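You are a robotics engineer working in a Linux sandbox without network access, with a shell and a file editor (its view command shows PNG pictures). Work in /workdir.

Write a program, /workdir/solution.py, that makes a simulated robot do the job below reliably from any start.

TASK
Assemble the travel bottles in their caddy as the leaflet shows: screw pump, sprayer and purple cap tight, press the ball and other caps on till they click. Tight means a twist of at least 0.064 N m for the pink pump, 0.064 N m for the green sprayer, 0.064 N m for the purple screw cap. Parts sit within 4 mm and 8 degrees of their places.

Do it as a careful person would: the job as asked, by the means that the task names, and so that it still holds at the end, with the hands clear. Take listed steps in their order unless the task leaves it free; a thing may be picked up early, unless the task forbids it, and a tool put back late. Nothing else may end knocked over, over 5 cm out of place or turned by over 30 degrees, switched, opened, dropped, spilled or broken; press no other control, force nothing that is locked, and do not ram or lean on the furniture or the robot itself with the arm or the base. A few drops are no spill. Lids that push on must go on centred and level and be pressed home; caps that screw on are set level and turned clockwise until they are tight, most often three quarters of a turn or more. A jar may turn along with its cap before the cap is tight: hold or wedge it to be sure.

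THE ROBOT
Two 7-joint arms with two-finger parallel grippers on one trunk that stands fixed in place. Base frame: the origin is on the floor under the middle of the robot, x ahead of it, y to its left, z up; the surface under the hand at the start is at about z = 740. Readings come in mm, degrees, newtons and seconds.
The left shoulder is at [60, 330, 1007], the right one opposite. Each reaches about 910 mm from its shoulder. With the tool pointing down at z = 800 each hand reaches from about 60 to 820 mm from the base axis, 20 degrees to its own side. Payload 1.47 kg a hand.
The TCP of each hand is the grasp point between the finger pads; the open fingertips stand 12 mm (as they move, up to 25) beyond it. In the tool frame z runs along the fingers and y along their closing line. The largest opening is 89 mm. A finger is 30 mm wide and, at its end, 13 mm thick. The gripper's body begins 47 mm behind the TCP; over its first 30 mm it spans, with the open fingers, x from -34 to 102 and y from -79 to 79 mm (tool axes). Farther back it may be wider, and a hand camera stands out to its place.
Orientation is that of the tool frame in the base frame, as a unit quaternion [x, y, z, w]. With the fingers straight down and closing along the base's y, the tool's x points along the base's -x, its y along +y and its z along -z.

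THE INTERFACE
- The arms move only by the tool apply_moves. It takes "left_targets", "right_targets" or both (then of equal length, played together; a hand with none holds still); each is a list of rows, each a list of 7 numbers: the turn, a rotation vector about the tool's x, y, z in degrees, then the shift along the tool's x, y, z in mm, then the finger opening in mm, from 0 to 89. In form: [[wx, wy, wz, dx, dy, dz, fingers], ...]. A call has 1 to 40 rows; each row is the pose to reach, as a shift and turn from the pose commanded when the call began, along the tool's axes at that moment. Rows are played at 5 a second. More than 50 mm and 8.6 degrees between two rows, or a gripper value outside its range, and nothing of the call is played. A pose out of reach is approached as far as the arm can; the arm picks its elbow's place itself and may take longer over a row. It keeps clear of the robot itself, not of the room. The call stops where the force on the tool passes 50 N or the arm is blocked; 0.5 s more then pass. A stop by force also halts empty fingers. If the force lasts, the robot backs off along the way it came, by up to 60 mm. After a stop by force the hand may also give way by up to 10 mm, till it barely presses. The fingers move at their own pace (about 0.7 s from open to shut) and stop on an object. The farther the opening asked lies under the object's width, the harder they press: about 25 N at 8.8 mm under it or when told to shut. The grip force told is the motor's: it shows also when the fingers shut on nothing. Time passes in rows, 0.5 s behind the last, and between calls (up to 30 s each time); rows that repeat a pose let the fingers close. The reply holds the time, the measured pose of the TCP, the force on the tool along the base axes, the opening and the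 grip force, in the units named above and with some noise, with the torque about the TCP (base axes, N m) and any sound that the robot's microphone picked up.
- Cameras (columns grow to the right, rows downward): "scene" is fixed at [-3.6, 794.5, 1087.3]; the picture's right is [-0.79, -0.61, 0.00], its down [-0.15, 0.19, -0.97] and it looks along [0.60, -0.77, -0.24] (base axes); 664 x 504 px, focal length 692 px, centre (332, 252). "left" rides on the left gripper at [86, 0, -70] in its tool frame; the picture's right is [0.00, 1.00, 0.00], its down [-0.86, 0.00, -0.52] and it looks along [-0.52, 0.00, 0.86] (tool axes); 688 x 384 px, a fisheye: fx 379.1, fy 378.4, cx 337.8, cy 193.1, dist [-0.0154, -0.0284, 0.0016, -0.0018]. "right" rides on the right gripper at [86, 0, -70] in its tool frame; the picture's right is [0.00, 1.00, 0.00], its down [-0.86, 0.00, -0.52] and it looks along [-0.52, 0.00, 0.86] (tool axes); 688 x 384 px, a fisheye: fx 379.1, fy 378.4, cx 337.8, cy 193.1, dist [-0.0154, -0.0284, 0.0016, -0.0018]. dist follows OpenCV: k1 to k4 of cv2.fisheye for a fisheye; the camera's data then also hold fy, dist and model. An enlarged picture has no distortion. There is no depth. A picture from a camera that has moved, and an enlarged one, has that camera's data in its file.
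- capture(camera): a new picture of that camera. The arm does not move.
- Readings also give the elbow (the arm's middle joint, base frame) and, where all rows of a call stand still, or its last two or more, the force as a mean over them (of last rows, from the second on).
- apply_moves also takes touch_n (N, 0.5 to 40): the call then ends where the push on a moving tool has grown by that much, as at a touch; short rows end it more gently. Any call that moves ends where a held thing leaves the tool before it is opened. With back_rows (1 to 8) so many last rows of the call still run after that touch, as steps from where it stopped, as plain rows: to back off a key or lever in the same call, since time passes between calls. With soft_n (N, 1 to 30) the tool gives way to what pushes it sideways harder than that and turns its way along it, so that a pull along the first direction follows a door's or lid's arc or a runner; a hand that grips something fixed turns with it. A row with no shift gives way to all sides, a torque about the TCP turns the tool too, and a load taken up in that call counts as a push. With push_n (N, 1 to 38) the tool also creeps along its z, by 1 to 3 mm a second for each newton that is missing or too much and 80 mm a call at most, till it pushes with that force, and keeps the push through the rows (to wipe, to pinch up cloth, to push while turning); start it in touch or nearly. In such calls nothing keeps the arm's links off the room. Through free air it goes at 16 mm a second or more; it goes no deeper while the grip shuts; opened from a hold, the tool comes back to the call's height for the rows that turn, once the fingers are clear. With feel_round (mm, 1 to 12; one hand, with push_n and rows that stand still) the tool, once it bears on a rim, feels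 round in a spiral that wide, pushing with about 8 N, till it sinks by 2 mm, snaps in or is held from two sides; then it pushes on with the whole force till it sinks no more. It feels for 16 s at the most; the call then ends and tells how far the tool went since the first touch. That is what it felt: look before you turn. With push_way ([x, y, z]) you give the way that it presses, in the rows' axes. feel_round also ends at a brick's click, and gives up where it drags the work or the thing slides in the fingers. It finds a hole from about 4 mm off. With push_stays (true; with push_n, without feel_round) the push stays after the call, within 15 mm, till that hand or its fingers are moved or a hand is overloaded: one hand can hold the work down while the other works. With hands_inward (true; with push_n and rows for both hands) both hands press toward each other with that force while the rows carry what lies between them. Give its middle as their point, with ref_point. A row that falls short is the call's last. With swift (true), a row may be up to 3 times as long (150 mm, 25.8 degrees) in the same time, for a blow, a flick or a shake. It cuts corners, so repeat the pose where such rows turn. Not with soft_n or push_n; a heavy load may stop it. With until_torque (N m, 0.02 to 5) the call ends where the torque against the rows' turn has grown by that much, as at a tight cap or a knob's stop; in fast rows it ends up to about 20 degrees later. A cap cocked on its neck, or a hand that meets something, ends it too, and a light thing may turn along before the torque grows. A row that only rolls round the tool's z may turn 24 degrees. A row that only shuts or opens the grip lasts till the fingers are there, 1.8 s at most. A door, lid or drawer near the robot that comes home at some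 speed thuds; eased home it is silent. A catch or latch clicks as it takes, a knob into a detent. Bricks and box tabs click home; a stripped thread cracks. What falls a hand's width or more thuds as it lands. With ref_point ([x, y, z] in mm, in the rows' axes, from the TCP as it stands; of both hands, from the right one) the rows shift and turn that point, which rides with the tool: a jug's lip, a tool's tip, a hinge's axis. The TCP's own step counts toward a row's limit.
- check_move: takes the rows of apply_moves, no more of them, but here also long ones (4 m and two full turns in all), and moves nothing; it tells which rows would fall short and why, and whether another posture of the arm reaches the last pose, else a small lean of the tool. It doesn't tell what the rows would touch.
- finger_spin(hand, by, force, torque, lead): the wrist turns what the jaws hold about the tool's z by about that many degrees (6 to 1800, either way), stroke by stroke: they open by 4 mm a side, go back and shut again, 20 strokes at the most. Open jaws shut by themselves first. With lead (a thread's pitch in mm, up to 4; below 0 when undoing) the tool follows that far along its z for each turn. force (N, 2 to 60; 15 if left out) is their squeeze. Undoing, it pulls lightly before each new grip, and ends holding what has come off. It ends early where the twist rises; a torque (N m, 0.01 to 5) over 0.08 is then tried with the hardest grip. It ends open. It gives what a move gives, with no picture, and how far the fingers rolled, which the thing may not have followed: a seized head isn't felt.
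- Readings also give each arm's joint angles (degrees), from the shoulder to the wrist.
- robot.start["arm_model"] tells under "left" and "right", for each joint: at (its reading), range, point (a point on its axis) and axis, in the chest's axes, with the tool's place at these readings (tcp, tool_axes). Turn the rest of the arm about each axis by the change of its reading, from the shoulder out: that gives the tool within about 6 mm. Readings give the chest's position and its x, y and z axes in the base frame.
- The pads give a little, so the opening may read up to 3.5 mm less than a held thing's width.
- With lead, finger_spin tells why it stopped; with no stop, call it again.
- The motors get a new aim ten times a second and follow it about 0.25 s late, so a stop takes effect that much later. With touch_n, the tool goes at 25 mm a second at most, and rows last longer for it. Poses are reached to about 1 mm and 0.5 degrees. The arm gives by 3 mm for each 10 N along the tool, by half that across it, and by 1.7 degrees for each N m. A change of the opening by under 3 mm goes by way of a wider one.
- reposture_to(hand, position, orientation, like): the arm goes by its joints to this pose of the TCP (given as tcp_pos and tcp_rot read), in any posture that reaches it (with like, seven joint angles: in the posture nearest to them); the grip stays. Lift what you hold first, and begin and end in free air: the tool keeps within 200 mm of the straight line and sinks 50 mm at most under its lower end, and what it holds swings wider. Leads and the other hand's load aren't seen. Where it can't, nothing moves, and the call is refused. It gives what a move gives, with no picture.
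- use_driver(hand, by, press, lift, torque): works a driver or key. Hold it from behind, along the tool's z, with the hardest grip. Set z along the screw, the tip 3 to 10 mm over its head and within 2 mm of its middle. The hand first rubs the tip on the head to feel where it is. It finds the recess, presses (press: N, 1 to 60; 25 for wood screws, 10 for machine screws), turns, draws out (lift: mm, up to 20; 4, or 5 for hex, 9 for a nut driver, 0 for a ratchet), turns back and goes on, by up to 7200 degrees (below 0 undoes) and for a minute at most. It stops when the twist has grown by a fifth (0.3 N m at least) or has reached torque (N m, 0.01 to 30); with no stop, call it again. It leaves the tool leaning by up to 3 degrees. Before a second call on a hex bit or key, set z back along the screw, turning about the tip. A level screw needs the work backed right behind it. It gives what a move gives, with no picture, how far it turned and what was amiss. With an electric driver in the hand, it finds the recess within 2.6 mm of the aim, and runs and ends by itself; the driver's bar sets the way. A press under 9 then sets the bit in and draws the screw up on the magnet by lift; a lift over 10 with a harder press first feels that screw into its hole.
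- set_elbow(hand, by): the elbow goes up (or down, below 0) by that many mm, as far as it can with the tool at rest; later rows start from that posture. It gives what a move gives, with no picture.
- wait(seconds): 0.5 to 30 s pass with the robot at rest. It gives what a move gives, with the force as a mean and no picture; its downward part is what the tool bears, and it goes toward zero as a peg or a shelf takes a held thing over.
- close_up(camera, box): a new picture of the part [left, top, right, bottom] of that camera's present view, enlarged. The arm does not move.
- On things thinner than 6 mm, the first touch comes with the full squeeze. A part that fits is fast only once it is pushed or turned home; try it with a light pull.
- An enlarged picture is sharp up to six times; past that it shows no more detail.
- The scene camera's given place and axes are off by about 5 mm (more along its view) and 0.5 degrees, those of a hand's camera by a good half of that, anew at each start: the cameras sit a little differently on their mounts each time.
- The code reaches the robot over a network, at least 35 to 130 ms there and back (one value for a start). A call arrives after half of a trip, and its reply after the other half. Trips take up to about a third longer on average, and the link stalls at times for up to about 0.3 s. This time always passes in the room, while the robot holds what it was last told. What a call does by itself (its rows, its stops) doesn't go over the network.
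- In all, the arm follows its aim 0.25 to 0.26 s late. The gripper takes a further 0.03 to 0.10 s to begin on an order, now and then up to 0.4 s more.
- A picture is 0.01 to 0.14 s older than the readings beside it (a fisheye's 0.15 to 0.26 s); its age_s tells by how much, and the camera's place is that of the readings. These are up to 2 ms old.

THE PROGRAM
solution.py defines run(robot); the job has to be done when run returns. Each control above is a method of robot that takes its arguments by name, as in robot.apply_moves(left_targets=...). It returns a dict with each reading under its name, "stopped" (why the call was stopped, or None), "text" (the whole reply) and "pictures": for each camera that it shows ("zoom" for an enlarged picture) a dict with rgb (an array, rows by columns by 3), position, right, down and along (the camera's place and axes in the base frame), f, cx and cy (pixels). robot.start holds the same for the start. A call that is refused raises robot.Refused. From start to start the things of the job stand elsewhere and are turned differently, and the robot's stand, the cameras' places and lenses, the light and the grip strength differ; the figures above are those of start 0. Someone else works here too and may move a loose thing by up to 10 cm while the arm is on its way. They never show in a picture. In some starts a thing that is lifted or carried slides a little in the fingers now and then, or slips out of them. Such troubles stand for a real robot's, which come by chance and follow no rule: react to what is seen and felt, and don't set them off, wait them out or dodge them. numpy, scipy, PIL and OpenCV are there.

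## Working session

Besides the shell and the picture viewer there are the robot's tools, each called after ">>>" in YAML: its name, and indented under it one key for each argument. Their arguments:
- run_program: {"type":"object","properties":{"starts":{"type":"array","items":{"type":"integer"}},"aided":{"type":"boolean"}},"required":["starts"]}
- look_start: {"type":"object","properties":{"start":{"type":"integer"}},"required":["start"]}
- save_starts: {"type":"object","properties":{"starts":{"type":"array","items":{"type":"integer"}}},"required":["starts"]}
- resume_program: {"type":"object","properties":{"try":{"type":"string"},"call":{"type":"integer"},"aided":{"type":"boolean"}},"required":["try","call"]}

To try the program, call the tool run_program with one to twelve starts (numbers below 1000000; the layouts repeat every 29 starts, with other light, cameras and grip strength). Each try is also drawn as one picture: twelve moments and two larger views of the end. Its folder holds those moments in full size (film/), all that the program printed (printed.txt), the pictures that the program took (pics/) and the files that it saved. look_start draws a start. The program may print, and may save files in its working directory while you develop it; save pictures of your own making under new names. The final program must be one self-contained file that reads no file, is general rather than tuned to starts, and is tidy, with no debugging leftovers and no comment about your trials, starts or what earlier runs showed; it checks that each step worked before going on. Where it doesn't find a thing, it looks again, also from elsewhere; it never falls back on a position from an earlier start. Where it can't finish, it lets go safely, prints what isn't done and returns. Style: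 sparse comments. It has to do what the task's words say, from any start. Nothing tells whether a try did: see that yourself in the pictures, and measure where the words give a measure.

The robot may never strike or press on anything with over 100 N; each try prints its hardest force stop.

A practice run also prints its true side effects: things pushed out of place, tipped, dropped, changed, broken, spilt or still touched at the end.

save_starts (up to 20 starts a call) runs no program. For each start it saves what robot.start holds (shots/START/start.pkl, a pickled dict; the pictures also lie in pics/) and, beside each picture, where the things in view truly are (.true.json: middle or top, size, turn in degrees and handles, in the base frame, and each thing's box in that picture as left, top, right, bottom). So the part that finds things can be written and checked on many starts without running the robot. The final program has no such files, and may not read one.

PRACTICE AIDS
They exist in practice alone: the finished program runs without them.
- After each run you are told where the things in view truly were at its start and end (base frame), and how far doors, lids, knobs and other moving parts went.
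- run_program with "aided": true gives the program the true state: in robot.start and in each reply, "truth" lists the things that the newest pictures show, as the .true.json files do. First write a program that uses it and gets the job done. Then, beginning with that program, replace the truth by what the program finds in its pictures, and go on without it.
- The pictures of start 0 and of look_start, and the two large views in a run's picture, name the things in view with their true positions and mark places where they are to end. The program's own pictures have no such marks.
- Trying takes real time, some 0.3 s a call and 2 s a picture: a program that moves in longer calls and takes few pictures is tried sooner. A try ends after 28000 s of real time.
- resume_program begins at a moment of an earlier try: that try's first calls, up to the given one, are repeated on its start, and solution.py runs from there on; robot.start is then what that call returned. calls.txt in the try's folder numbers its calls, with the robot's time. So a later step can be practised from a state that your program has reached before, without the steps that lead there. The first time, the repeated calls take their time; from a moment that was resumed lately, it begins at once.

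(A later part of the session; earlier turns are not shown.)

```bash
cd /workdir/dev; cat p7_job.py
```

```text
class Job:
    def __init__(self, robot):
        self.robot, self.reply = robot, robot.start
        self.arms = [Arm(self, 'left'), Arm(self, 'right')]
        self.scene = Scene()
        self.finished, self.setbacks = [], collections.Counter()
        self.current, self.dragged = self.scene.caddy, np.zeros(3)
        self.clicked, self.unsure = False, True

    def call(self, name, **arguments):
        reply = getattr(self.robot, name)(**arguments)
        if 'left_tcp_pos' in reply:
            self.reply = reply
        self.clicked |= 'snap' in reply['text'] or 'click' in reply['text']
        return reply

    # Getting about

    def follow(self, paths):
        """Runs a path for each of the arms at once, in stages; returns why they were cut short, or None."""
        done, count = 0, max(map(len, paths.values()))
        while done < count:
            end = min(done + min(arm.tuck() for arm in paths), count)
            stage = {arm: (path + path[-1:] * count)[max(done - 1, 0):end] for arm, path in paths.items()}
            reply = self.call('apply_moves', **{f'{arm.side}_targets': arm.rows(poses) for arm, poses in stage.items()})
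            cuts = [arm.arrived(poses[-1], reply) for arm, poses in stage.items()]
            if any(cuts):
                return next(filter(None, cuts))
            done = end
        return None

    def together(self, goals):
        self.follow({arm: arm.path([goal]) for arm, goal in zip(self.arms, goals)})

    def parking(self, arm):
        y = min(600.0 * arm.sign, self.scene.wall - 140.0)
        p = np.array([570.0 - 0.45 * abs(y), y, 1060.0])
        return p, attitude(arm.outward(p))

    def park(self, arm):
        if np.linalg.norm(arm.aim_p - self.parking(arm)[0]) > 20:
            self.route(arm, *self.parking(arm))

    def make_room(self, arm):
        self.park(self.arms[arm is self.arms[0]])
        arm.tuck(1190.0)
        if arm.cramped():
            arm.unwind()

    def travel(self, arm, p, R):
        self.make_room(arm)
        self.route(arm, p, R)

    def route(self, arm, p, R):
        path = self.clear_path(arm, p, R)
        if not path:
            arm.unwind()
            path = self.clear_path(arm, p, R)
        if not path:
            raise Trouble(f'the {arm.side} arm finds no clear way')
        cut = self.follow({arm: path})
        if cut:
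            raise Trouble(f'the {arm.side} arm was stopped on its way ({cut})')
        arm.tuck()

    def clear_path(self, arm, p, R):
        """The first way to a pose that is clear; it may be tight only near its ends."""
        scene, points = self.scene, arm.points()
        things, ends = scene.things(), np.array([arm.aim_p, p])
        tight = scene.room(points, ends, np.array([arm.aim_R, R]), things) - 2.0
        ways, refusals = [*self.low_ways(arm, p, R), *self.high_ways(arm, p, R)], 0
        for k, goals in enumerate(ways):
            if refusals > 2 and k < len(ways) - 5:
                continue
            fine_p, fine_R = (np.array(column) for column in zip(*arm.path(goals, 16.0)))
            need = (tight + 0.1 * np.linalg.norm((fine_p[:, None] - ends)[..., :2], axis=-1)).min(1).clip(max=14.0)
            samples = slice(2, None, 5), slice(None)
            if all((scene.room(points, fine_p[s], fine_R[s], things) >= need[s]).all() for s in samples):
                if arm.can_follow(arm.path(goals)):
                    return arm.path(goals, 28.0 if arm.load else 48.0)
                refusals += 1
        return None

    def high_ways(self, arm, p, R):
        """Up, across and down; far ways lead over all loose things."""
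        ends, axes = np.array([arm.aim_p, p]), np.array([arm.aim_R, R])
        heights = ends[:, 2]
        if np.linalg.norm((p - arm.aim_p)[:2]) > 80:
            heights = np.maximum(heights, self.scene.board.p[2] + 130.0 - (axes[:, 2] @ arm.points().T).min(1))
        for rise, draw in ((0, 0), (40, 0), (40, 80), (100, 40), (160, 140)):
            over = [np.array([*q[:2], max(z, heights.min() + rise)]) for q, z in zip(ends, heights)]
            over = [arm.drawn_in(q, M, draw) if q[2] > end[2] else q for q, M, end in zip(over, axes, ends)]
            goals = [(over[0], arm.aim_R)] * 2 * int(over[0][2] > ends[0, 2]) + [(over[1], R)]
            yield goals + [(over[1], R), (p, R)] * int(over[1][2] > p[2])

    def low_ways(self, arm, p, R):
        """Ways that keep a load low and off the table's edge till it is beside its goal, the safest first."""
        scene, ways = self.scene, []
        if arm.load is None or not arm.grips(arm.load):
            return ways
        depths = (np.array([arm.aim_R[2], R[2]]) @ arm.points().T).min(1)
        for level, aside in itertools.product((22.0, 52.0, 98.0), [np.zeros(3), *ring(80.0, 30.0)]):
            first, second = scene.board.p[2] + level - depths
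            top, via = max(second, p[2]), (p + aside)[:2]
            stops = [np.array(q) for q in ([*via, second], [*via, top], [*p[:2], top], p)]
            goals = [(np.array([*arm.aim_p[:2], first]), arm.aim_R)] * 2 * int(first > arm.aim_p[2] + 3.0)
            goals += [(q, R) for k, q in enumerate(stops) if k == 0 or np.any(q != stops[k - 1]) for _ in range(2)]
            load = np.array([q + M @ arm.load.centre for q, M in arm.path(goals, 28.0)])
            exposed = 1.0 + np.maximum(scene.board.p[0] + 50.0 - load[:, 0], 0) / 60.0
            exposed *= 1 + within(scene.caddy.local(load), (-110, -45, 0), (110, 45, 500))
            ways.append((exposed @ (load[:, 2] - scene.table), goals))
        return [goals for _, goals in sorted(ways, key=lambda way: way[0])]

    # Looking

    def survey_views(self, shift):
        """Pictures of the board and its surroundings from both hands, high above it."""
        views = []
        for x, y, z, yaw, lean in SURVEY:
            goals = []
            for arm in self.arms:
                R = attitude(yaw * arm.sign, [0.0, -lean, 0.0])
                p = self.scene.board.p * [1, 1, 0] + [x + shift, y * arm.sign, z]
                goals.append((arm.drawn_in(p, R), R))
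            self.together(goals)
            views += [arm.look() for arm in self.arms]
        return views

    def first_survey(self, shift):
        self.together([(np.array([300.0 + shift, 170.0 * s, 1080.0]), attitude(-160.0 * s)) for s in (1.0, -1.0)])
        views = [arm.look() for arm in self.arms]
        self.balance(views)
        self.scene.find_board(views)
        views += self.survey_views(shift)
        self.balance(views)
        calibrate(self.arms, views, self.scene.board)
        self.scene.find_furniture(views)
        self.find_all(views)

    def balance(self, views):
        for arm in self.arms:
            arm.cast = colour_cast([view for view in views if view.arm is arm])
        for view in views:
            view.layers.clear()

    def find_all(self, views):
        self.together([self.parking(arm) for arm in self.arms])
        self.scene.find_rack(views)
        self.scene.find_caddy(views)
        self.finished = [part for part in self.finished if part in self.scene.mounted]
        held = [arm.part for arm in self.arms]
        self.scene.find_parts(views, [part for part in self.scene.loose() if part not in held])
        self.unsure = False

    def survey(self, shift):
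        for arm in self.arms:
            self.park(arm)
        self.find_all(self.survey_views(shift))

    def examine(self, arm, thing, points):
        """Two enlarged pictures of a thing from different sides; of a lying cap, one of each end."""
        scene, target = self.scene, points.mean(0)
        outward = arm.outward(target)
        leans = [np.zeros(3), *np.concatenate([ring(lean, 45.0, outward) for lean in (15, 30, 45)])]
        yaws, leans = np.tile(np.arange(-135, 136, 22.5), len(leans)), np.repeat(leans, 13, 0)
        R = attitude(outward + yaws, leans)
        p = target - 130.0 * R[:, :, 2]
        rays = unit(p + R @ LENS - target)
        cost = strain(arm, p, R)
        free = np.flatnonzero(np.isfinite(cost))
        cost[free[scene.room(arm.points(), p[free], R[free], scene.things()) < 15]] = np.inf
        lying, facing = abs(thing.axis[2]) < 0.7, rays @ thing.axis
        by_ends = lying and getattr(thing, 'kind', '') == 'cap'
        for k in np.flatnonzero(np.isfinite(cost)):
            probes = thing.centre + (lattice(6, 6) @ thing.R.T + 14.0 * np.sign(facing[k]) * thing.axis if by_ends
                                     else lattice(8, 8, (6.0,)))
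            cost[k] += 6 * np.any([t.hides(p[k] + R[k] @ LENS, probes) for t in scene.things(thing)], 0).mean()
        sight = cross(rays, thing.axis) if lying else rays
        pairs = abs(yaws[:, None] - yaws) / 200 + np.maximum(35 - angle(sight[:, None], sight), 0) / 4
        if by_ends:
            cost += 8.0 * np.maximum(0.78 - abs(facing), 0)
            pairs = np.where(facing[:, None] * facing < 0, 0.0, 3.0 + pairs)
        views, last = [], None
        for _ in range(6):
            total = cost + (pairs[last] if views else (pairs + cost).min(1) + abs(yaws - arm.wrist_now()) / 200)
            k = total.argmin()
            if len(views) == 2 or np.isinf(total[k]):
                break
            try:
                self.travel(arm, p[k], R[k])
                views, last = views + [arm.look(points)], k
            except Trouble:
                cost[alike(R, R[k], 25.0)] = np.inf
        if not views:
            raise Trouble(f'no good view of the {thing.name}')
        return views

    # Planning

    def taking(self, arm, part, holds, *without):
        lift = 105.0 if part.kind == 'pump' and part.axis[2] > 0.7 else 55.0
        stances = Stances(self.scene, arm, part, holds, self.scene.things(part, *without), lift)
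        for R in part.tried:
            stances.shun(R, 2.0)
        return stances

    def seating(self, arm, part, holds):
        scene = self.scene
        return Stances(scene, arm, scene.seat(part), holds, scene.things(part), scene.headroom(part))

    def plan(self, part, limit=COMFORT, confirm=True):
        """The best way to bring a part to its seat with one hold."""
        holds = Holds.of(part)
        chains = [[self.taking(arm, part, holds), self.seating(arm, part, holds)] for arm in self.arms]
        return cheapest(holds, chains, limit, confirm)

    def best_shelf(self, part, held, holds, firsts, onward):
        """The best place to put a part down at, and the plan for it.

        held: the part as it is gripped. firsts: the stances that come before, for each arm that may do it.
        onward: whether it has to go on to its seat from there."""
        scene, things, own = self.scene, self.scene.things(part), Holds.of(part)
        seats = [self.seating(arm, part, own) for arm in self.arms]
        limit, best = 5 * COMFORT, None
        for place in scene.shelves(part, self.arms):
            rest = 0.0
            if onward:
                chains = [[Stances(scene, seat.arm, place.drooped(), own, things, 55.0), seat] for seat in seats]
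                rest = (cheapest(own, chains, min(limit, 2 * COMFORT), False) or [np.inf])[0]
            if rest < limit:
                lowered = held.at(place.p, place.R)
                chains = [[*firsts[arm], Stances(scene, arm, lowered, holds, things, 40.0)] for arm in firsts]
                found = cheapest(holds, chains, limit - rest, False)
                if found:
                    limit, best = rest + found[0], (place, found[2])
        return best

    # Taking and putting

    def close_on(self, arm, part, p, R):
        """From over a part, with open fingers: down, and shut."""
        if arm.steer(p, R, touch_n=4.0) and np.linalg.norm(arm.pose()[0] - p) > 2.0:
            raise Trouble(f'something is in the way to the {part.name}')
        arm.trim(p, 0.9)
        arm.grip(0.0)
        if not arm.grips(part):
            raise Trouble(f'the fingers missed the {part.name}')

    def take(self, part, found):
        _, hold, (stances, *_) = found
        arm, (p, R, back) = stances.arm, stances.pose(hold)
        before = stances.part.at(part.p, part.R)
        part.tried.append(R)
        arm.opening = before.spread
        self.travel(arm, p + back, R)
        self.scene.check_loose([arm.look(part.point(part.corners))], part)
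        change = turn(swing(before.axis, part.axis))
        p, R = part.centre + change @ (p - before.centre), change @ R
        arm.steer(p + 0.5 * back, R)
        self.close_on(arm, before, p, R)
        place = part.at(part.p, part.R)
        arm.hold(before.at(part.p, part.R))
        arm.part, part.p, part.handled = part, None, True
        arm.go(arm.aim_p + 6.0 * unit(back))
        if arm.play(self.way_out(arm, back - 30.0 * unit(back)), touch_n=2.5) and arm.grips(before):
            arm.steer(p, touch_n=3.0)
            self.release(arm, place)
            raise Trouble(f'the {part.name} is caught')
        arm.check_grip()
        part.tried, part.missed = [], []
        return arm

    def way_out(self, arm, back):
        """Lifts the hand: straight, or first sideways where something hangs over it or its load."""
        scene, ways = self.scene, []
        for side in [np.zeros(3), *ring(40.0, 45.0), *ring(75.0, 45.0)]:
            goals = arm.aim_p + [np.zeros(3), side, side + back, side + back + 50.0 * UP]
            p = np.concatenate([np.linspace(a, b, 24) for a, b in zip(goals, goals[1:])])
            room = scene.room(arm.points(), p, np.tile(arm.aim_R, (len(p), 1, 1)), scene.things(), 2.0)
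            ways.append((room.min() - np.linalg.norm(side) / 50, goals[2 - side.any():3]))
        return arm.path([(p, arm.aim_R) for p in max(ways, key=lambda way: way[0])[1]], 20.0)

    def rise(self, arm):
        if arm.aim_p[2] < 950.0:
            arm.play(self.way_out(arm, arm.drawn_in(arm.aim_p + 70.0 * UP, arm.aim_R) - arm.aim_p))

    def check_load(self, arm, view):
        """Measures how the part lies in the hand; it may slide along the fingers, but not across them."""
        before, axes = arm.held(), view.R
        kept, slid = before.shaded(), before.shaded()
        twist = (2.0, 1.0, 2.0) if before.kind == 'pump' else 0.5
        score = fit(kept, [view], (3, 2, 1.5, 1), (0.8 if before.kind == 'ball' else 0.3, 1.0, 0.25), twist, axes=axes)
        aside = (kept.centre - view.p) @ axes[:, 1]
        slid = sweep(slid, [view], [slid.R], np.arange(-4.0, 16.0)[:, None] * axes[:, 2] + aside * axes[:, 1], 1.0)
        other = fit(slid, [view], (3, 2, 1.5, 1), (0.2, 1.0, 1.0), np.add(twist, [0.0, 1.0, 0.0]), axes=axes)
        found = slid if other > 1.08 * score else kept
        if max(score, other) > 0.35:
            aside = (found.centre - view.p) @ axes[:, 1]
            arm.load = arm.load.at((found.p - view.p) @ axes - [0.0, aside, 0.0], axes.T @ found.R)
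            arm.mount[1] -= np.clip(0.8 * aside, -1.5, 1.5)

    def bring(self, arm, place, lift, *points):
        """Brings the held part over a place; returns a picture of the part and the points."""
< truncated lines 306-385 >
...       self.finished.append(part)

    def verify(self, arm, part):
        """How high a part sits that the hand has just left; in doubt, it looks again from two other sides."""
        try:
            return self.scene.check_mounted([arm.look(self.surroundings(part))], part, decisive=False)
        except Trouble:
            return self.scene.check_mounted(self.examine(arm, part, self.surroundings(part)), part)

    def put_down(self, arm, place):
        """Sets the held part down on the board."""
        arm.part.shelved.append(place.centre)
        self.bring(arm, place, 25.0 if arm.grips(arm.load) else 55.0)
        lowest = arm.held().point(place.corners)[:, 2].min() - self.scene.board.p[2]
        rest = arm.pose()[0] - lowest * UP
        arm.steer(rest + 4.0 * UP, touch_n=3.0)
        arm.push(2.5, 14)
        if arm.pose()[0][2] > rest[2] + 20.0 and arm.grips(arm.load):
            raise Trouble(f'something is in the way of the {place.name}')
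        self.release(arm, arm.held())

    def shelve(self, arm):
        for onward in (True, False):
            found = self.best_shelf(arm.part, arm.load, Holds.present(arm), {arm: []}, onward)
            if found:
                return self.put_down(arm, found[0])
        raise Trouble(f'no place to put the {arm.part.name} down')

    def relay(self, part, onward):
        """Moves a part to a handier place on the board, if there is a way."""
        for limit, held in itertools.product(COMFORT * np.array([0.6, 1.0, 1.5, 3.0]), part.variants()):
            holds = Holds.of(held)
            firsts = {arm: [self.taking(arm, held, holds)] for arm in self.arms}
            while cheapest(holds, list(firsts.values()), limit):
                place, chain = self.best_shelf(part, held, holds, firsts, onward) or (None, None)
                if not place:
                    break
                found = cheapest(holds, [chain], limit + COMFORT)
                if found:
                    self.put_down(self.take(part, found), place)
                    return True
                del firsts[chain[0].arm]
        return False

    def study(self, part, arm=None):
        arm = arm or min(self.arms, key=lambda a: np.linalg.norm(part.p - a.shoulder))
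        self.scene.check_loose(self.examine(arm, part, part.point(part.corners)), part)

    def free(self, part):
        """Moves a neighbour that keeps the fingers from a part."""
        holds = Holds.of(part)

        def takeable(*without):
            return cheapest(holds, [[self.taking(arm, part, holds, *without)] for arm in self.arms], COMFORT, False)

        near = [p for p in self.scene.loose() if p is not part and p.p is not None and p.kind != 'ball']
        near.sort(key=lambda p: np.linalg.norm(p.centre - part.centre))
        for other in [] if takeable() else near[:3]:
            if takeable(other):
                self.study(other)
                if self.relay(other, False):
                    return True
        return False

    def fetch(self, todo):
        """Takes up one of the parts, or makes that easier."""
        scene = self.scene
        seen = [part for part in todo if part.p is not None]
        if not seen:
            raise Trouble(f'the {todo[0].name} is not in sight')
        seen.sort(key=lambda p: self.setbacks[p] + abs(p.axis[2]).round() / 2)
        plans = ((part, self.plan(part, confirm=False)) for part in seen)
        part, found = next((pair for pair in plans if pair[1]), (seen[0], None))
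        self.current = part
        self.study(part, found and found[2][0].arm)
        if scene.sits(part, scene.foot(part.cup)):
            part.R = np.eye(3)
            scene.mounted.append(part)
            return
        found = self.plan(part, COMFORT + 2.5 * len(part.shelved))
        if not found and (self.relay(part, True) or self.free(part)):
            self.setbacks[part] += 0.5
            return
        found = found or self.plan(part, np.inf)
        if not found:
            raise Trouble(f'no way to bring the {part.name} to its place')
        self.put_on(part, found)

    # The caddy

    def shortfall(self, p, R):
        """For places of the caddy: by how much its cups are too near the board's edge or too far for the arms."""
        cups = p[:, None] + np.array(list(CUPS.values()))[:, None] * R[:, None, :, 0]
        spare = np.max([ARM_REACH - arm.stretch(cups + 150.0 * UP, DOWN_TOOL) for arm in self.arms], 0)
        return (np.maximum(12 - self.scene.inset(cups), 0) + np.maximum(14 - spare, 0)).max(1)

    def steady_caddy(self):
        """Slides the caddy a little, so that it cannot tip over the board's edge when pressed, and is in reach."""
        scene, caddy = self.scene, self.scene.caddy
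        shifts = lattice(36, 4)
        shifts = shifts[np.linalg.norm(self.dragged + shifts + CREEP, axis=1) < 41]
        shifts, turns = (np.array(c) for c in zip(*itertools.product(shifts, range(-24, 25, 4))))
        now = self.shortfall(caddy.p[None], caddy.R[None])[0]
        cost = self.shortfall(caddy.p + shifts, yawed(turns) @ caddy.R) + np.hypot(*shifts.T[:2]) / 12 + abs(turns) / 10
        steps, rim = np.linspace(0, 1, 6), shell((-92, 92), (-28, 28), (8, 8.1), 8)
        others = scene.things(caddy, *scene.mounted)
        for k in [k for k in np.argsort(cost)[:2000] if cost[k] < now - 3]:
            places = [caddy.at(caddy.p + t * shifts[k], yawed(t * turns[k]) @ caddy.R) for t in steps]
            room = scene.room(rim, *(np.array(c) for c in zip(*[(c.p, c.R) for c in places])), others)
            if room.min() > min(room[0], 6.0) - 0.5 and self.drag(places):
                return True
        return False

    def drag(self, places):
        """Pinches a cup and draws the caddy through the places, if the hand has room."""
        scene, caddy, options = self.scene, self.scene.caddy, []
        for arm, x, flip in [(arm, x, flip) for arm in self.arms for x in CUPS.values() for flip in (0.0, 180.0)]:
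            grip = np.array([x, 0.0, 18.0 + fingertip(42.0)])
            p, R = np.array([c.point(grip) for c in places]), attitude([bearing(c.R[:, 0]) + flip for c in places])
            if scene.room(hand_points(caddy.spread), p, R, scene.things(caddy)).min() > 2.5:
                options.append((strain(arm, p + 50.0 * UP, R).max() + abs(x) / 100, arm, grip, p, R))
        cost, arm, grip, p, R = min(options, key=lambda option: option[0], default=[np.inf] * 5)
        if np.isinf(cost):
            return False
        arm.opening = caddy.spread
        self.travel(arm, p[0] + 70.0 * UP, R[0])
        scene.check_caddy([arm.look(caddy.point(caddy.corners))])
        self.close_on(arm, caddy, caddy.point(grip), R[0])
        yaw = bearing(arm.pose()[1][:, 0])
        arm.play([(q - p[0] + arm.aim_p + UP, M) for q, M in zip(p, R)], touch_n=12.0)
        turned = yawed(bearing(arm.pose()[1][:, 0]) - yaw) @ caddy.R
        shift = (arm.pose()[0] - turned @ grip - caddy.p) * [1, 1, 0]
        self.dragged += shift
        scene.shift_caddy(caddy.p + shift, turned)
        arm.grip(caddy.spread)
        arm.go(arm.aim_p + 70.0 * UP, step=25.0)
        scene.check_caddy([arm.look(caddy.point(caddy.corners))])
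        return True

    # Fastening

    def top_grip(self, part):
        """Where the tool, pointing down, holds a part that has been put on."""
        return part.p + (max(part.grip[1] - 18.0, 2.5) + fingertip(2 * part.radius)) * UP

    def surroundings(self, part):
        return self.scene.foot(part.cup) + lattice(20, 20, (20.0, 110.0))

    def free_turn(self, arm, part, p, opening):
        """The widest clockwise sweep of the wrist over a part: its first bearing and its size."""
        yaws = arm.outward(p) + np.arange(135.0, -136.0, -22.5)
        room = self.scene.room(hand_points(opening), np.tile(p - 6.0 * UP, (len(yaws), 1)), attitude(yaws),
                               self.scene.things(*self.scene.stack(part.cup)))
        labels, count = ndimage.label(room > 3.0)
        if not count:
            raise Trouble(f'no room over the {part.name}')
        free = yaws[labels == np.bincount(labels[labels > 0]).argmax()]
        size = min(np.ptp(free), 225.0)
        return free.mean() + size / 2, size

    def handiest(self, p):
        return min(self.arms, key=lambda arm: arm.stretch(p, DOWN_TOOL))

    def fasten(self, part):
        self.current, arm = part, self.handiest(part.p)
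        arm.opening = part.spread
        if part.screws or not part.engaged:
            self.scene.check_mounted(self.examine(arm, part, self.surroundings(part)), part)
        if part.screws:
            self.screw(arm, part)
        elif part.kind != 'bottle' and not part.engaged:
            self.press(arm, part)
        self.finished.append(part)

    def press(self, arm, part):
        """Presses a part home with the shut fingertips."""
        top = part.p + (part.corners[:, 2].max() + 3.0 + fingertip(0.0)) * UP
        yaw, size = self.free_turn(arm, part, top, 10)
        arm.opening, self.clicked = 0.0, False
        self.travel(arm, top + 25.0 * UP, attitude(yaw - size / 2))
        arm.steer(top + 2.0 * UP, touch_n=3.0)
        arm.push(4.0, 10)
        arm.push(8.0 if part.kind == 'ball' else PRESS + 6.0, 12)
        arm.go(arm.aim_p + 45.0 * UP, step=25.0)
        arm.grip(part.spread)
        part.engaged |= self.clicked
        if self.verify(arm, part) > part.home + 1.5 and not part.engaged:
            raise Trouble(f'the {part.name} did not click')

    def stroke(self, arm, part, degrees, step):
        """Turns clockwise under pressure; returns how far, and whether the twist stopped it."""
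        arm.push(SCREW_PUSH, 5)
        p, R = arm.pose()
        cut = arm.play(arm.rolled(degrees, step), push_n=SCREW_PUSH, until_torque=TIGHT)
        turned = (bearing(R[:, 0]) - bearing(arm.pose()[1][:, 0]) + 20.0) % 360.0 - 20.0
        sunk = np.clip(p[2] - arm.pose()[0][2], 0.0, abs(turned) / 90.0)
        part.p, part.engaged = part.p - sunk * UP, part.engaged or sunk > 0.8
        return turned, bool(cut) and 'torque' in cut

    def screw(self, arm, part):
        """Screws a part on till the twist stops a quick stroke and then a slow one."""
        yaw, size = self.free_turn(arm, part, self.top_grip(part), part.spread)
        self.travel(arm, self.top_grip(part) + 45.0 * UP, attitude(yaw))
        stopped = tight = False
        for _ in range(10):
            self.close_on(arm, part, self.top_grip(part), attitude(yaw))
            axle, used = arm.pose()[0], 0.0
            while used < size - 30.0 and not tight:
                turned, cut = self.stroke(arm, part, *((30.0, 3.0) if stopped else (size - used, 15.0)))
                used, stopped, tight = used + max(turned, 5.0), cut, cut and stopped
            self.let_go(arm, part, axle)
            views = [arm.look(self.surroundings(part))]
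            arm.go(R=attitude(yaw - (size if used < size / 2 else 0.0) / 2))
            self.scene.check_caddy([*views, arm.look(self.surroundings(part))], part.cup, [part])
            if tight and part.p[2] > self.scene.foot(part.cup)[2] + part.home + 3.5:
                self.back_off(arm, part, yaw - size, size)
                raise Trouble(f'the {part.name} has jammed')
            if tight:
                arm.go(arm.aim_p + 20.0 * UP)
                return
            arm.go(R=attitude(yaw))
        raise Trouble(f'the {part.name} does not get tight')

    def back_off(self, arm, part, yaw, degrees):
        """Undoes a part that has jammed short of home, so that it can sit level again."""
        arm.go(R=attitude(yaw))
        self.close_on(arm, part, self.top_grip(part), attitude(yaw))
        arm.push(SCREW_PUSH, 5)
        arm.play(arm.rolled(-degrees, 15.0), push_n=SCREW_PUSH)
        self.let_go(arm, part, self.top_grip(part))

    def let_go(self, arm, part, axle):
        arm.steer(np.array([*axle[:2], arm.pose()[0][2] + 1.0]))
        arm.grip(part.spread)
        arm.go(arm.aim_p + 30.0 * UP, step=15.0)

    # The whole job

    def withdraw(self):
        """After a setback: the hands let go of what they do not carry, and rise."""
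        for arm in self.arms:
            if arm.part and not arm.grips(arm.load) and arm.reading('width') < 2.5:
                arm.part = arm.load = None
            if not arm.part and arm.opening < arm.reading('width') + 1.0:
                arm.grip(min(max(arm.reading('width') + 10.0, 25.0), 89.0))
            self.rise(arm)

    def advance(self, todo):
        """Does the next thing towards having the parts of a step fast."""
        carrier = next((arm for arm in self.arms if arm.part), None)
        resting = [part for part in todo if part in self.scene.mounted]
        if carrier:
            self.shelve(carrier)
        elif self.unsure:
            survey = self.first_survey if self.scene.rack.p is None else self.survey
            survey((0.0, -50.0, 50.0)[int(sum(self.setbacks.values())) % 3])
        elif resting:
            self.fasten(resting[0])
        else:
            self.fetch(todo)

    def inspect(self):
        """A last look at the top of each bottle."""
        scene = self.scene
        points = scene.caddy.point(shell((-80, 80), (-20, 20), (0, 110), 200))
        views = self.examine(self.handiest(scene.caddy.p), scene.caddy, points + 40.0 * UP)
        for cup in CUPS:
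            self.current = part = scene.stack(cup)[-1]
            self.finished.remove(part)
            if scene.check_mounted(views, part) > part.home + 3.0:
                raise Trouble(f'the {part.name} is not home')
            self.finished.append(part)

    def work(self):
        while max(self.setbacks.values(), default=0) < PATIENCE:
            steps = [[part for part in step if part not in self.finished] for step in self.scene.steps]
            try:
                if not any(steps):
                    return self.inspect()
                if self.current is self.scene.caddy and not self.unsure and self.steady_caddy():
                    self.steady_caddy()
                self.advance(next(filter(None, steps)))
            except (Trouble, self.robot.Refused, ValueError) as trouble:
                print(f'Setback: {trouble}.')
                self.setbacks[self.current] += 1
                self.unsure = True
                self.withdraw()

    def leave(self):
        self.withdraw()
        for arm in self.arms if self.scene.rack.p is not None else ():
            if arm.part:
                self.shelve(arm)
            self.park(arm)


def run(robot):
    job = Job(robot)
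    for task in (job.work, job.leave):
        try:
            task()
        except Exception as trouble:
            print(f'Stopped: {trouble}.')
    missing = [part.name for part in job.scene.parts if part not in job.finished]
    print(f'Not done: {", ".join(missing)}.' if missing else 'All parts are in place and fast.')
```

```bash
cd /workdir/dev; sed -n 300,390p p7_job.py
```

```text
            aside = (found.centre - view.p) @ axes[:, 1]
            arm.load = arm.load.at((found.p - view.p) @ axes - [0.0, aside, 0.0], axes.T @ found.R)
            arm.mount[1] -= np.clip(0.8 * aside, -1.5, 1.5)

    def bring(self, arm, place, lift, *points):
        """Brings the held part over a place; returns a picture of the part and the points."""
        holds = Holds.present(arm)
        stances = Stances(self.scene, arm, arm.load.at(place.p, place.R), holds, self.scene.things(), lift)
        if not cheapest(holds, [[stances]]):
            raise Trouble(f'the {place.name} cannot be put in place as it is held')
        p, R, back = stances.pose(0)
        self.travel(arm, p + back, R)
        view = arm.look(np.concatenate([arm.held().point(place.corners), *points]))
        self.check_load(arm, view)
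        view.place()
        return view

    def thread(self, arm, entry):
        """Lowers the held part to its entry; a tube or edge that lands on something starts again from one side."""
        over = np.array([*entry[:2], arm.pose()[0][2]])
        sides = heading(bearing(arm.aim_R[:, 1]) + np.array([90.0, -90.0, 0.0, 180.0]))
        for offset in [np.zeros(3), *(3.2 if arm.part.kind == 'pump' else 1.8) * sides]:
            arm.trim(over + offset, 1.0)
            if not arm.steer(entry, touch_n=3.0):
                return entry
            height = arm.pose()[0][2]
            if not arm.grips(arm.part):
                break
            arm.go(arm.aim_p + 5.0 * UP)
            if height < entry[2] + 4.0:
                return entry + 3.0 * UP
            over[2] = height + 5.0
        raise Trouble(f'the {arm.part.name} met something on its way down')

    def insert(self, arm, seat):
        """Lowers the held part onto its seat; where it lands on the rim, it tries again close by."""
        part, (p, R) = arm.part, arm.pose()
        R = turn(swing(arm.held().axis, UP)) @ R
        seated = seat.p - R @ arm.load.p
        arm.steer(np.array([*seated[:2], p[2]]), R)
        entry = self.thread(arm, seated + (part.entry - part.rest + 3.5) * UP)
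        for offset in [np.zeros(3), *ring(1.6, 144.0, turns=2), *ring(3.0, 108.0, turns=3)]:
            arm.trim(entry + offset, 0.5)
            arm.push(4.0, 8 + entry[2] - seated[2])
            height = arm.pose()[0][2] - seated[2]
            if not arm.grips(part) or height < part.home - part.rest - 5.0:
                break
            if height < 3.0 + 2.0 * (part.kind == 'bottle'):
                return
            arm.go(arm.aim_p + (entry[2] - arm.pose()[0][2]) * UP)
        raise Trouble(f'the {part.name} did not go in')

    def release(self, arm, placed):
        part = arm.part
        arm.grip(arm.load.spread)
        part.p, part.R = placed.p, placed.R
        arm.part = arm.load = None
        arm.go(arm.aim_p + 50.0 * UP, step=25.0)

    def mouth(self, part):
        return self.scene.foot(part.cup) + lattice(22, 22, (part.entry - 24.0, part.entry))

    def put_on(self, part, found):
        """Has a close look at the part's seat, then fetches the part and sets it on."""
        scene, arm = self.scene, found[2][0].arm
        views = self.examine(arm, scene.seat(part), self.mouth(part))
        scene.check_caddy(views, part.cup)
        self.take(part, found)
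        view = self.bring(arm, scene.seat(part), scene.headroom(part), self.mouth(part))
        arm.check_grip()
        view.cover([arm.load.point(solid.corners) for solid in part.body])
        if likeness(joined([scene.caddy, *scene.mounted]), [view], scene.furniture(), 2.5) < 0.15:
            raise Trouble('the caddy has moved')
        for earlier in views:
            earlier.place()
        scene.check_caddy([*views, view], part.cup)
        self.clicked = False
        self.insert(arm, scene.seat(part))
        if part.kind != 'bottle' and not part.screws and not self.clicked:
            arm.push(PRESS, 12)
        self.release(arm, scene.seat(part))
        scene.mounted.append(part)
        part.engaged = self.clicked and part.kind != 'bottle' and not part.screws
        if part.kind == 'bottle' or part.engaged:
            self.verify(arm, part)
            self.finished.append(part)

    def verify(self, arm, part):
        """How high a part sits that the hand has just left; in doubt, it looks again from two other sides."""
        try:
            return self.scene.check_mounted([arm.look(self.surroundings(part))], part, decisive=False)
```

```bash
cd /workdir/dev; cat p1_arm.py; cat ed.py; cat lg.sh
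```

```text
"""Assembles the travel bottle set: bottles into the caddy, pump, sprayer, ball, screw cap, press caps."""
import collections
import copy
import functools
import itertools

import cv2
import numpy as np
from scipy import ndimage
from scipy.optimize import least_squares
from scipy.spatial import ConvexHull
from scipy.spatial.transform import Rotation

UP = np.array([0.0, 0.0, 1.0])
DOWN_TOOL = np.diag([-1.0, 1.0, -1.0])
LENS = np.array([86.0, 0.0, -70.0])
ARM_REACH = 636.0
TABLE = 740.0

# log(red / green) and log(blue / green), with white at zero
CHROMA = {'white': (0.0, 0.0), 'felt': (-0.11, 0.14), 'wood': (0.10, -0.16), 'pink': (0.44, 0.17),
          'green': (-0.42, -0.15), 'purple': (0.16, 0.40), 'lilac': (0.11, 0.26)}
LAYERS = [*CHROMA, 'dark', 'light', 'grey']
CUPS = {'pink': -59.5, 'green': 0.0, 'purple': 59.5}
HOLDER = (-75.5, 0.0, 11.0)
SLANTS = (0, 180, *(side * slant for slant in (20, 35, 43, 48, 55, 70, 80, 90, 100, 110, 135, 160) for side in (1, -1)))
# hand poses of a survey: x and y from the board's middle, z, the camera's bearing, the lean
SURVEY = ((40, 220, 1030, -135, 0), (120, 150, 1070, 0, 30), (-120, 300, 1030, 0, 30), (-120, 220, 1070, 45, 15),
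          (40, 220, 1070, 45, 0))
EASY_JOINTS = [-80.0, 25.0, 120.0, 115.0, -20.0, 80.0, 20.0]
COMFORT, PATIENCE = 8.0, 7
CREEP = np.array([12.0, 0.0, 0.0])  # allowance for the caddy's sliding under the screwing hand
PRESS, SCREW_PUSH, TIGHT = 16.0, 13.0, 0.10


class Trouble(Exception):
    """A step did not go as planned."""


def unit(v):
    v = np.asarray(v, float)
    return v / np.sqrt((v * v).sum(-1, keepdims=True) + 1e-18)


def cross(a, b):
    return a.take([1, 2, 0], -1) * b.take([2, 0, 1], -1) - a.take([2, 0, 1], -1) * b.take([1, 2, 0], -1)


def turn(rotvec):
    return Rotation.from_rotvec(rotvec, degrees=True).as_matrix()


def rotvec(matrix):
    return Rotation.from_matrix(matrix).as_rotvec(degrees=True)


def heading(degrees):
    a = np.radians(degrees)
    return np.stack([np.cos(a), np.sin(a), np.zeros_like(a)], -1)


def ring(radius, step, start=0.0, turns=1):
    return radius * heading(start + np.arange(0.0, 360.0 * turns, step))


def bearing(v):
    return np.degrees(np.arctan2(v[..., 1], v[..., 0]))


def wrap(degrees):
    return (degrees + 180.0) % 360.0 - 180.0


def angle(a, b):
    return np.degrees(np.arccos(np.clip(np.sum(unit(a) * unit(b), -1), -1, 1)))


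def swing(a, b):
    """Rotation vector of the shortest turn from direction a to direction b."""
    return unit(cross(a, b)) * np.asarray(angle(a, b))[..., None]


def alike(axes, R, degrees):
    return np.einsum('...ij,ij->...', axes, R) > 1 + 2 * np.cos(np.radians(degrees))


def attitude(yaw, lean=(0.0, 0.0, 0.0)):
    """Tool axes: pointing down with the camera towards the bearing yaw, then leant by a rotation vector."""
    return turn(lean) @ turn(np.multiply.outer(np.asarray(yaw) - 180.0, UP)) @ DOWN_TOOL


def yaw_and_lean(R):
    lean = swing(-UP, R[..., :, 2])
    return bearing(np.einsum('...ji,...j->...i', turn(lean), R[..., :, 0])), lean


def fingertip(opening):
    """How far the fingertips stand beyond the TCP; they swing on 55 mm links."""
    return np.sqrt(55.0 ** 2 - (opening / 2 - 9.0) ** 2) - 30.0


class Arm:
    def __init__(self, job, side):
        self.job, self.robot, self.side = job, job.robot, side
        self.sign = 1.0 if side == 'left' else -1.0
        start = self.robot.start
        self.shoulder = np.array(start['chest position']) + start['arm_model'][side]['point'][0]
        self.aim_p, self.aim_R = self.pose()
        self.opening = 89.0
        self.mount, self.cast = np.zeros(6), np.zeros(2)
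        self.first_view = View(self, start['pictures'][side])
        self.part = self.load = None

    def reading(self, name):
        return self.job.reply[f'{self.side}_{name}']

    def pose(self):
        return np.array(self.reading('tcp_pos')), Rotation.from_quat(self.reading('tcp_rot')).as_matrix()

    def outward(self, p):
        return bearing(np.asarray(p) - self.shoulder)

    def stretch(self, p, R):
        """Distance from the shoulder to the wrist for a tool pose."""
        z = R[..., :, 2]
        d = p - 247.0 * z - self.shoulder
        along = np.sum(d * z, -1)
        across = np.linalg.norm(d - along[..., None] * z, axis=-1)
        return np.hypot(across - 76.0, along)

    def wrist(self, p, R, near=0.0):
        """The camera's bearing from the outward direction; the last joint ends at about half a turn."""
        return near + wrap(yaw_and_lean(R)[0] - self.outward(p) - near)

    def wrist_now(self):
        return self.wrist(self.aim_p, self.aim_R, self.sign * self.reading('joint angles')[6])

    def cramped(self):
        return max(map(abs, self.reading('joint angles')[:5:2])) > 145.0 or self.reading('elbow')[2] < 1100.0

    def tuck(self, lowest=0.0):
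        """Raises an elbow that is low or swings towards the wall; returns how many rows are safe from there."""
        _, y, z = self.reading('elbow')
        if z < lowest or y > self.job.scene.wall - 200.0 and z < 1280.0:
            self.job.call('set_elbow', hand=self.side, by=300.0)
        return int(np.clip((self.job.scene.wall - 130.0 - self.reading('elbow')[1]) / 15.0, 4, 39))

    def unwind(self):
        """Rises, and goes by the joints to a posture that leaves them room on all sides."""
        self.job.rise(self)
        if self.aim_p[2] < 980.0:
            self.go(self.drawn_in(np.array([*self.aim_p[:2], 990.0]), self.aim_R))
        p = np.array([430.0, 130.0 * self.sign, 1040.0])
        R = attitude(self.outward(p))
        for _ in range(2):
            try:
                reply = self.job.call('reposture_to', hand=self.side, position=p.tolist(), like=EASY_JOINTS,
                                      orientation=Rotation.from_matrix(R).as_quat().tolist())
                self.arrived((p, R), reply)
                return
            except self.robot.Refused:
                self.go(p, R)

    def drawn_in(self, p, R, least=0.0):
        """The point, moved towards the shoulder till it is in easy reach."""
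        points = p - np.arange(least, 400.0, 10.0)[:, None] * heading(self.outward(p))
        return points[np.argmax(self.stretch(points, R) < ARM_REACH - 12)]

    def path(self, goals, step=48.0):
        """Poses from the present aim through the goals, never turning through the last joint's stop."""
        p0, R0, w0 = self.aim_p, self.aim_R, self.wrist_now()
        poses = []
        for p1, R1 in goals:
            w1 = self.wrist(p1, R1, w0)
            if abs(w1) > 172 and abs(w1) > abs(w0) + 5:
                w1 = wrap(w1)
            yaw0, yaw1 = self.outward(p0) + w0, self.outward(p1) + w1
            lean0, lean1 = yaw_and_lean(R0)[1], yaw_and_lean(R1)[1]
            tilt = np.linalg.norm(lean1 - lean0)
            n = int(max(np.linalg.norm(p1 - p0) / step, tilt / 6.0)) + 1
            spare = np.sqrt(max((8.0 * n) ** 2 - tilt ** 2, 0.0)) * (1.0 if tilt < 1 else 0.7)
            roll = np.sign(yaw1 - yaw0) * max(abs(yaw1 - yaw0) - spare, 0.0)
            if abs(roll) > 16:
                rolls = int(abs(roll) / 23.0) + 1
            else:
                n, roll, rolls = n + int(np.ceil(abs(roll) / 4.0)), 0.0, 0
            first = p0[2] >= p1[2] - 20 and abs(w1) < abs(w0) or p0[2] > p1[2] + 20
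            if first:
                poses += [(p0, attitude(yaw0 + roll * k / rolls, lean0)) for k in range(1, rolls + 1)]
            a, b = (yaw0 + roll, yaw1) if first else (yaw0, yaw1 - roll)
            for t in np.arange(1, n + 1) / n:
                poses.append((p0 + t * (p1 - p0), attitude(a + t * (b - a), lean0 + t * (lean1 - lean0))))
            if not first:
                poses += [(p1, attitude(b + roll * k / rolls, lean1)) for k in range(1, rolls + 1)]
            p0, R0, w0 = p1, R1, w1
        return poses

    def rows(self, poses):
        rows, last = [], np.zeros(3)
        for p, R in poses:
            short = rotvec(self.aim_R.T @ R)
            last = min((short, short - 360.0 * unit(short)), key=lambda r: np.linalg.norm(r - last))
            rows.append([*last.tolist(), *(self.aim_R.T @ (p - self.aim_p)).tolist(), float(self.opening)])
        return rows

    def can_follow(self, poses):
        picked = poses[::-(len(poses) // 40 + 1)][::-1]
        try:
            reply = self.robot.check_move(**{f'{self.side}_targets': self.rows(picked)})
        except self.robot.Refused:
            return False
        return 'fall short' not in reply['text']

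    def play(self, poses, **options):
        """Runs the poses; returns why they were cut short, or None."""
        for k in range(0, len(poses), 40):
            chunk = poses[k:k + 40]
            reply = self.job.call('apply_moves', **{f'{self.side}_targets': self.rows(chunk)}, **options)
            cut = self.arrived(chunk[-1], reply, 'push_n' in options)
            if cut:
                return cut
        return None

    def arrived(self, goal, reply, pushed=False):
        """Keeps track of the commanded pose, which the rows of the next call start from."""
        p, R = self.pose()
        cut = reply['stopped'] or ('out of reach' if f'{self.side} hand out of reach' in reply['text'] else None)
        self.aim_p, self.aim_R = goal
        if cut or pushed:
            self.aim_p = p
            if angle(R[:, 0], self.aim_R[:, 0]) > 0.5 or angle(R[:, 2], self.aim_R[:, 2]) > 1.0:
                self.aim_R = R
        elif np.linalg.norm(self.reading('contact_force')) < 2.5:
            miss = p - self.aim_p
            self.aim_p = self.aim_p + np.where(abs(miss) > 3.0, 0.8, 0.2) * miss
            slant = rotvec(R @ self.aim_R.T)
            self.aim_R = turn(slant * (1.0 if np.linalg.norm(slant) > 1.0 else 0.3)) @ self.aim_R
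        return cut

    def go(self, p=None, R=None, step=48.0, **options):
        goal = (self.aim_p if p is None else np.asarray(p, float), self.aim_R if R is None else R)
        return self.play(self.path([goal], step), **options)

    def steer(self, p, R=None, **options):
        """Like go, but reckoned from where the tool really is."""
        now_p, now_R = self.pose()
        return self.go(self.aim_p + p - now_p, None if R is None else R @ now_R.T @ self.aim_R, **options)

    def trim(self, p, tolerance):
        for _ in range(5):
            miss = p - self.pose()[0]
            size = np.linalg.norm(miss * [1, 1, 0.5])
            if size < tolerance:
                return
            self.play([(self.aim_p + miss * (0.9 if size > 1.5 else 0.5), self.aim_R)] * 2)

    def rolled(self, degrees, step):
        count = int(np.ceil(abs(degrees) / step))
        return [(self.aim_p, self.aim_R @ turn(degrees * k / count * UP)) for k in range(1, count + 1)]

    def push(self, force, rows, **options):
        """Creeps straight down with that force."""
        return self.play([(self.aim_p, self.aim_R)] * min(int(rows), 40), push_n=force,
                         push_way=(-self.aim_R[2]).tolist(), **options)

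    def grip(self, opening):
        self.opening = opening
        self.play([(self.aim_p, self.aim_R)])
        return self.reading('width')

    def grips(self, part):
        return -4.0 < self.reading('width') - 2 * part.radius < 2.5

    def check_grip(self):
        if not self.grips(self.load):
            raise Trouble(f'the {self.part.name} has slipped')

    def held(self):
        p, R = self.pose()
        return self.load.at(p + R @ self.load.p, R @ self.load.R)

    def hold(self, part):
        """Notes how a part lies in the hand; the pads centre it."""
        p, R = self.pose()
        axis = unit(R.T @ part.axis * [1, 0, 1])
        middle = np.mean(part.grip)
        self.load = part.at(R.T @ (part.point(middle * UP) - p) * [1, 0, 1] - axis * middle, upright(axis))

    def points(self):
        if self.load is None:
            return hand_points(max(round(self.opening), 10))
        return np.concatenate([hand_points(self.load.spread), self.load.point(self.load.skin)])

    def look(self, points=None):
        """A picture from the hand camera, enlarged to the points if there are any."""
        self.job.call('wait', seconds=0.5)
        if points is None:
            return View(self, self.job.call('capture', camera=self.side)['pictures'][self.side])
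        (p, R), first = self.pose(), self.first_view
        pixels, size = first.project(first.p + (points - p) @ R @ first.R.T), first.rgb.shape[1::-1]
        low = np.clip(pixels.min(0) - 30, 0, np.subtract(size, 60))
        high = np.clip(pixels.max(0) + 30, low + 60, size)
        reply = self.job.call('close_up', camera=self.side, box=[int(v) for v in (*low, *high)])
        return View(self, reply['pictures']['zoom'])
def sub(f,a,b,n=1):
    s=open(f).read(); assert s.count(a)>=1,(f,a); open(f,'w').write(s.replace(a,b) if n==0 else s.replace(a,b,n))
def block(f,a,b,new):
    s=open(f).read(); i=s.index(a); j=s.index(b,i+1) if b else len(s); open(f,'w').write(s[:i]+new+s[j:])
P1,P2,P3,P4,P5,P6,P7='p1_arm.py p2_shapes.py p3_view.py p4_things.py p5_scene.py p6_plan.py p7_job.py'.split()
# lg.sh RUN FROM TO [width]: log between calls
awk -v a=$2 -v b=$3 '{ if (match($0,/#[0-9]+ /)) n=substr($0,RSTART+1,RLENGTH-2)+0; if (n>=a && n<=b) print }' $(ls -d /workdir/runs/*_start$1 | tail -1)/log.txt | sed -e 's/^ *//' -e 's/  */ /g' -e 's/the force on the tool changed by as much as was asked; the commanded pose is now the pose measured/touch/' | cut -c1-${4:-200}
```

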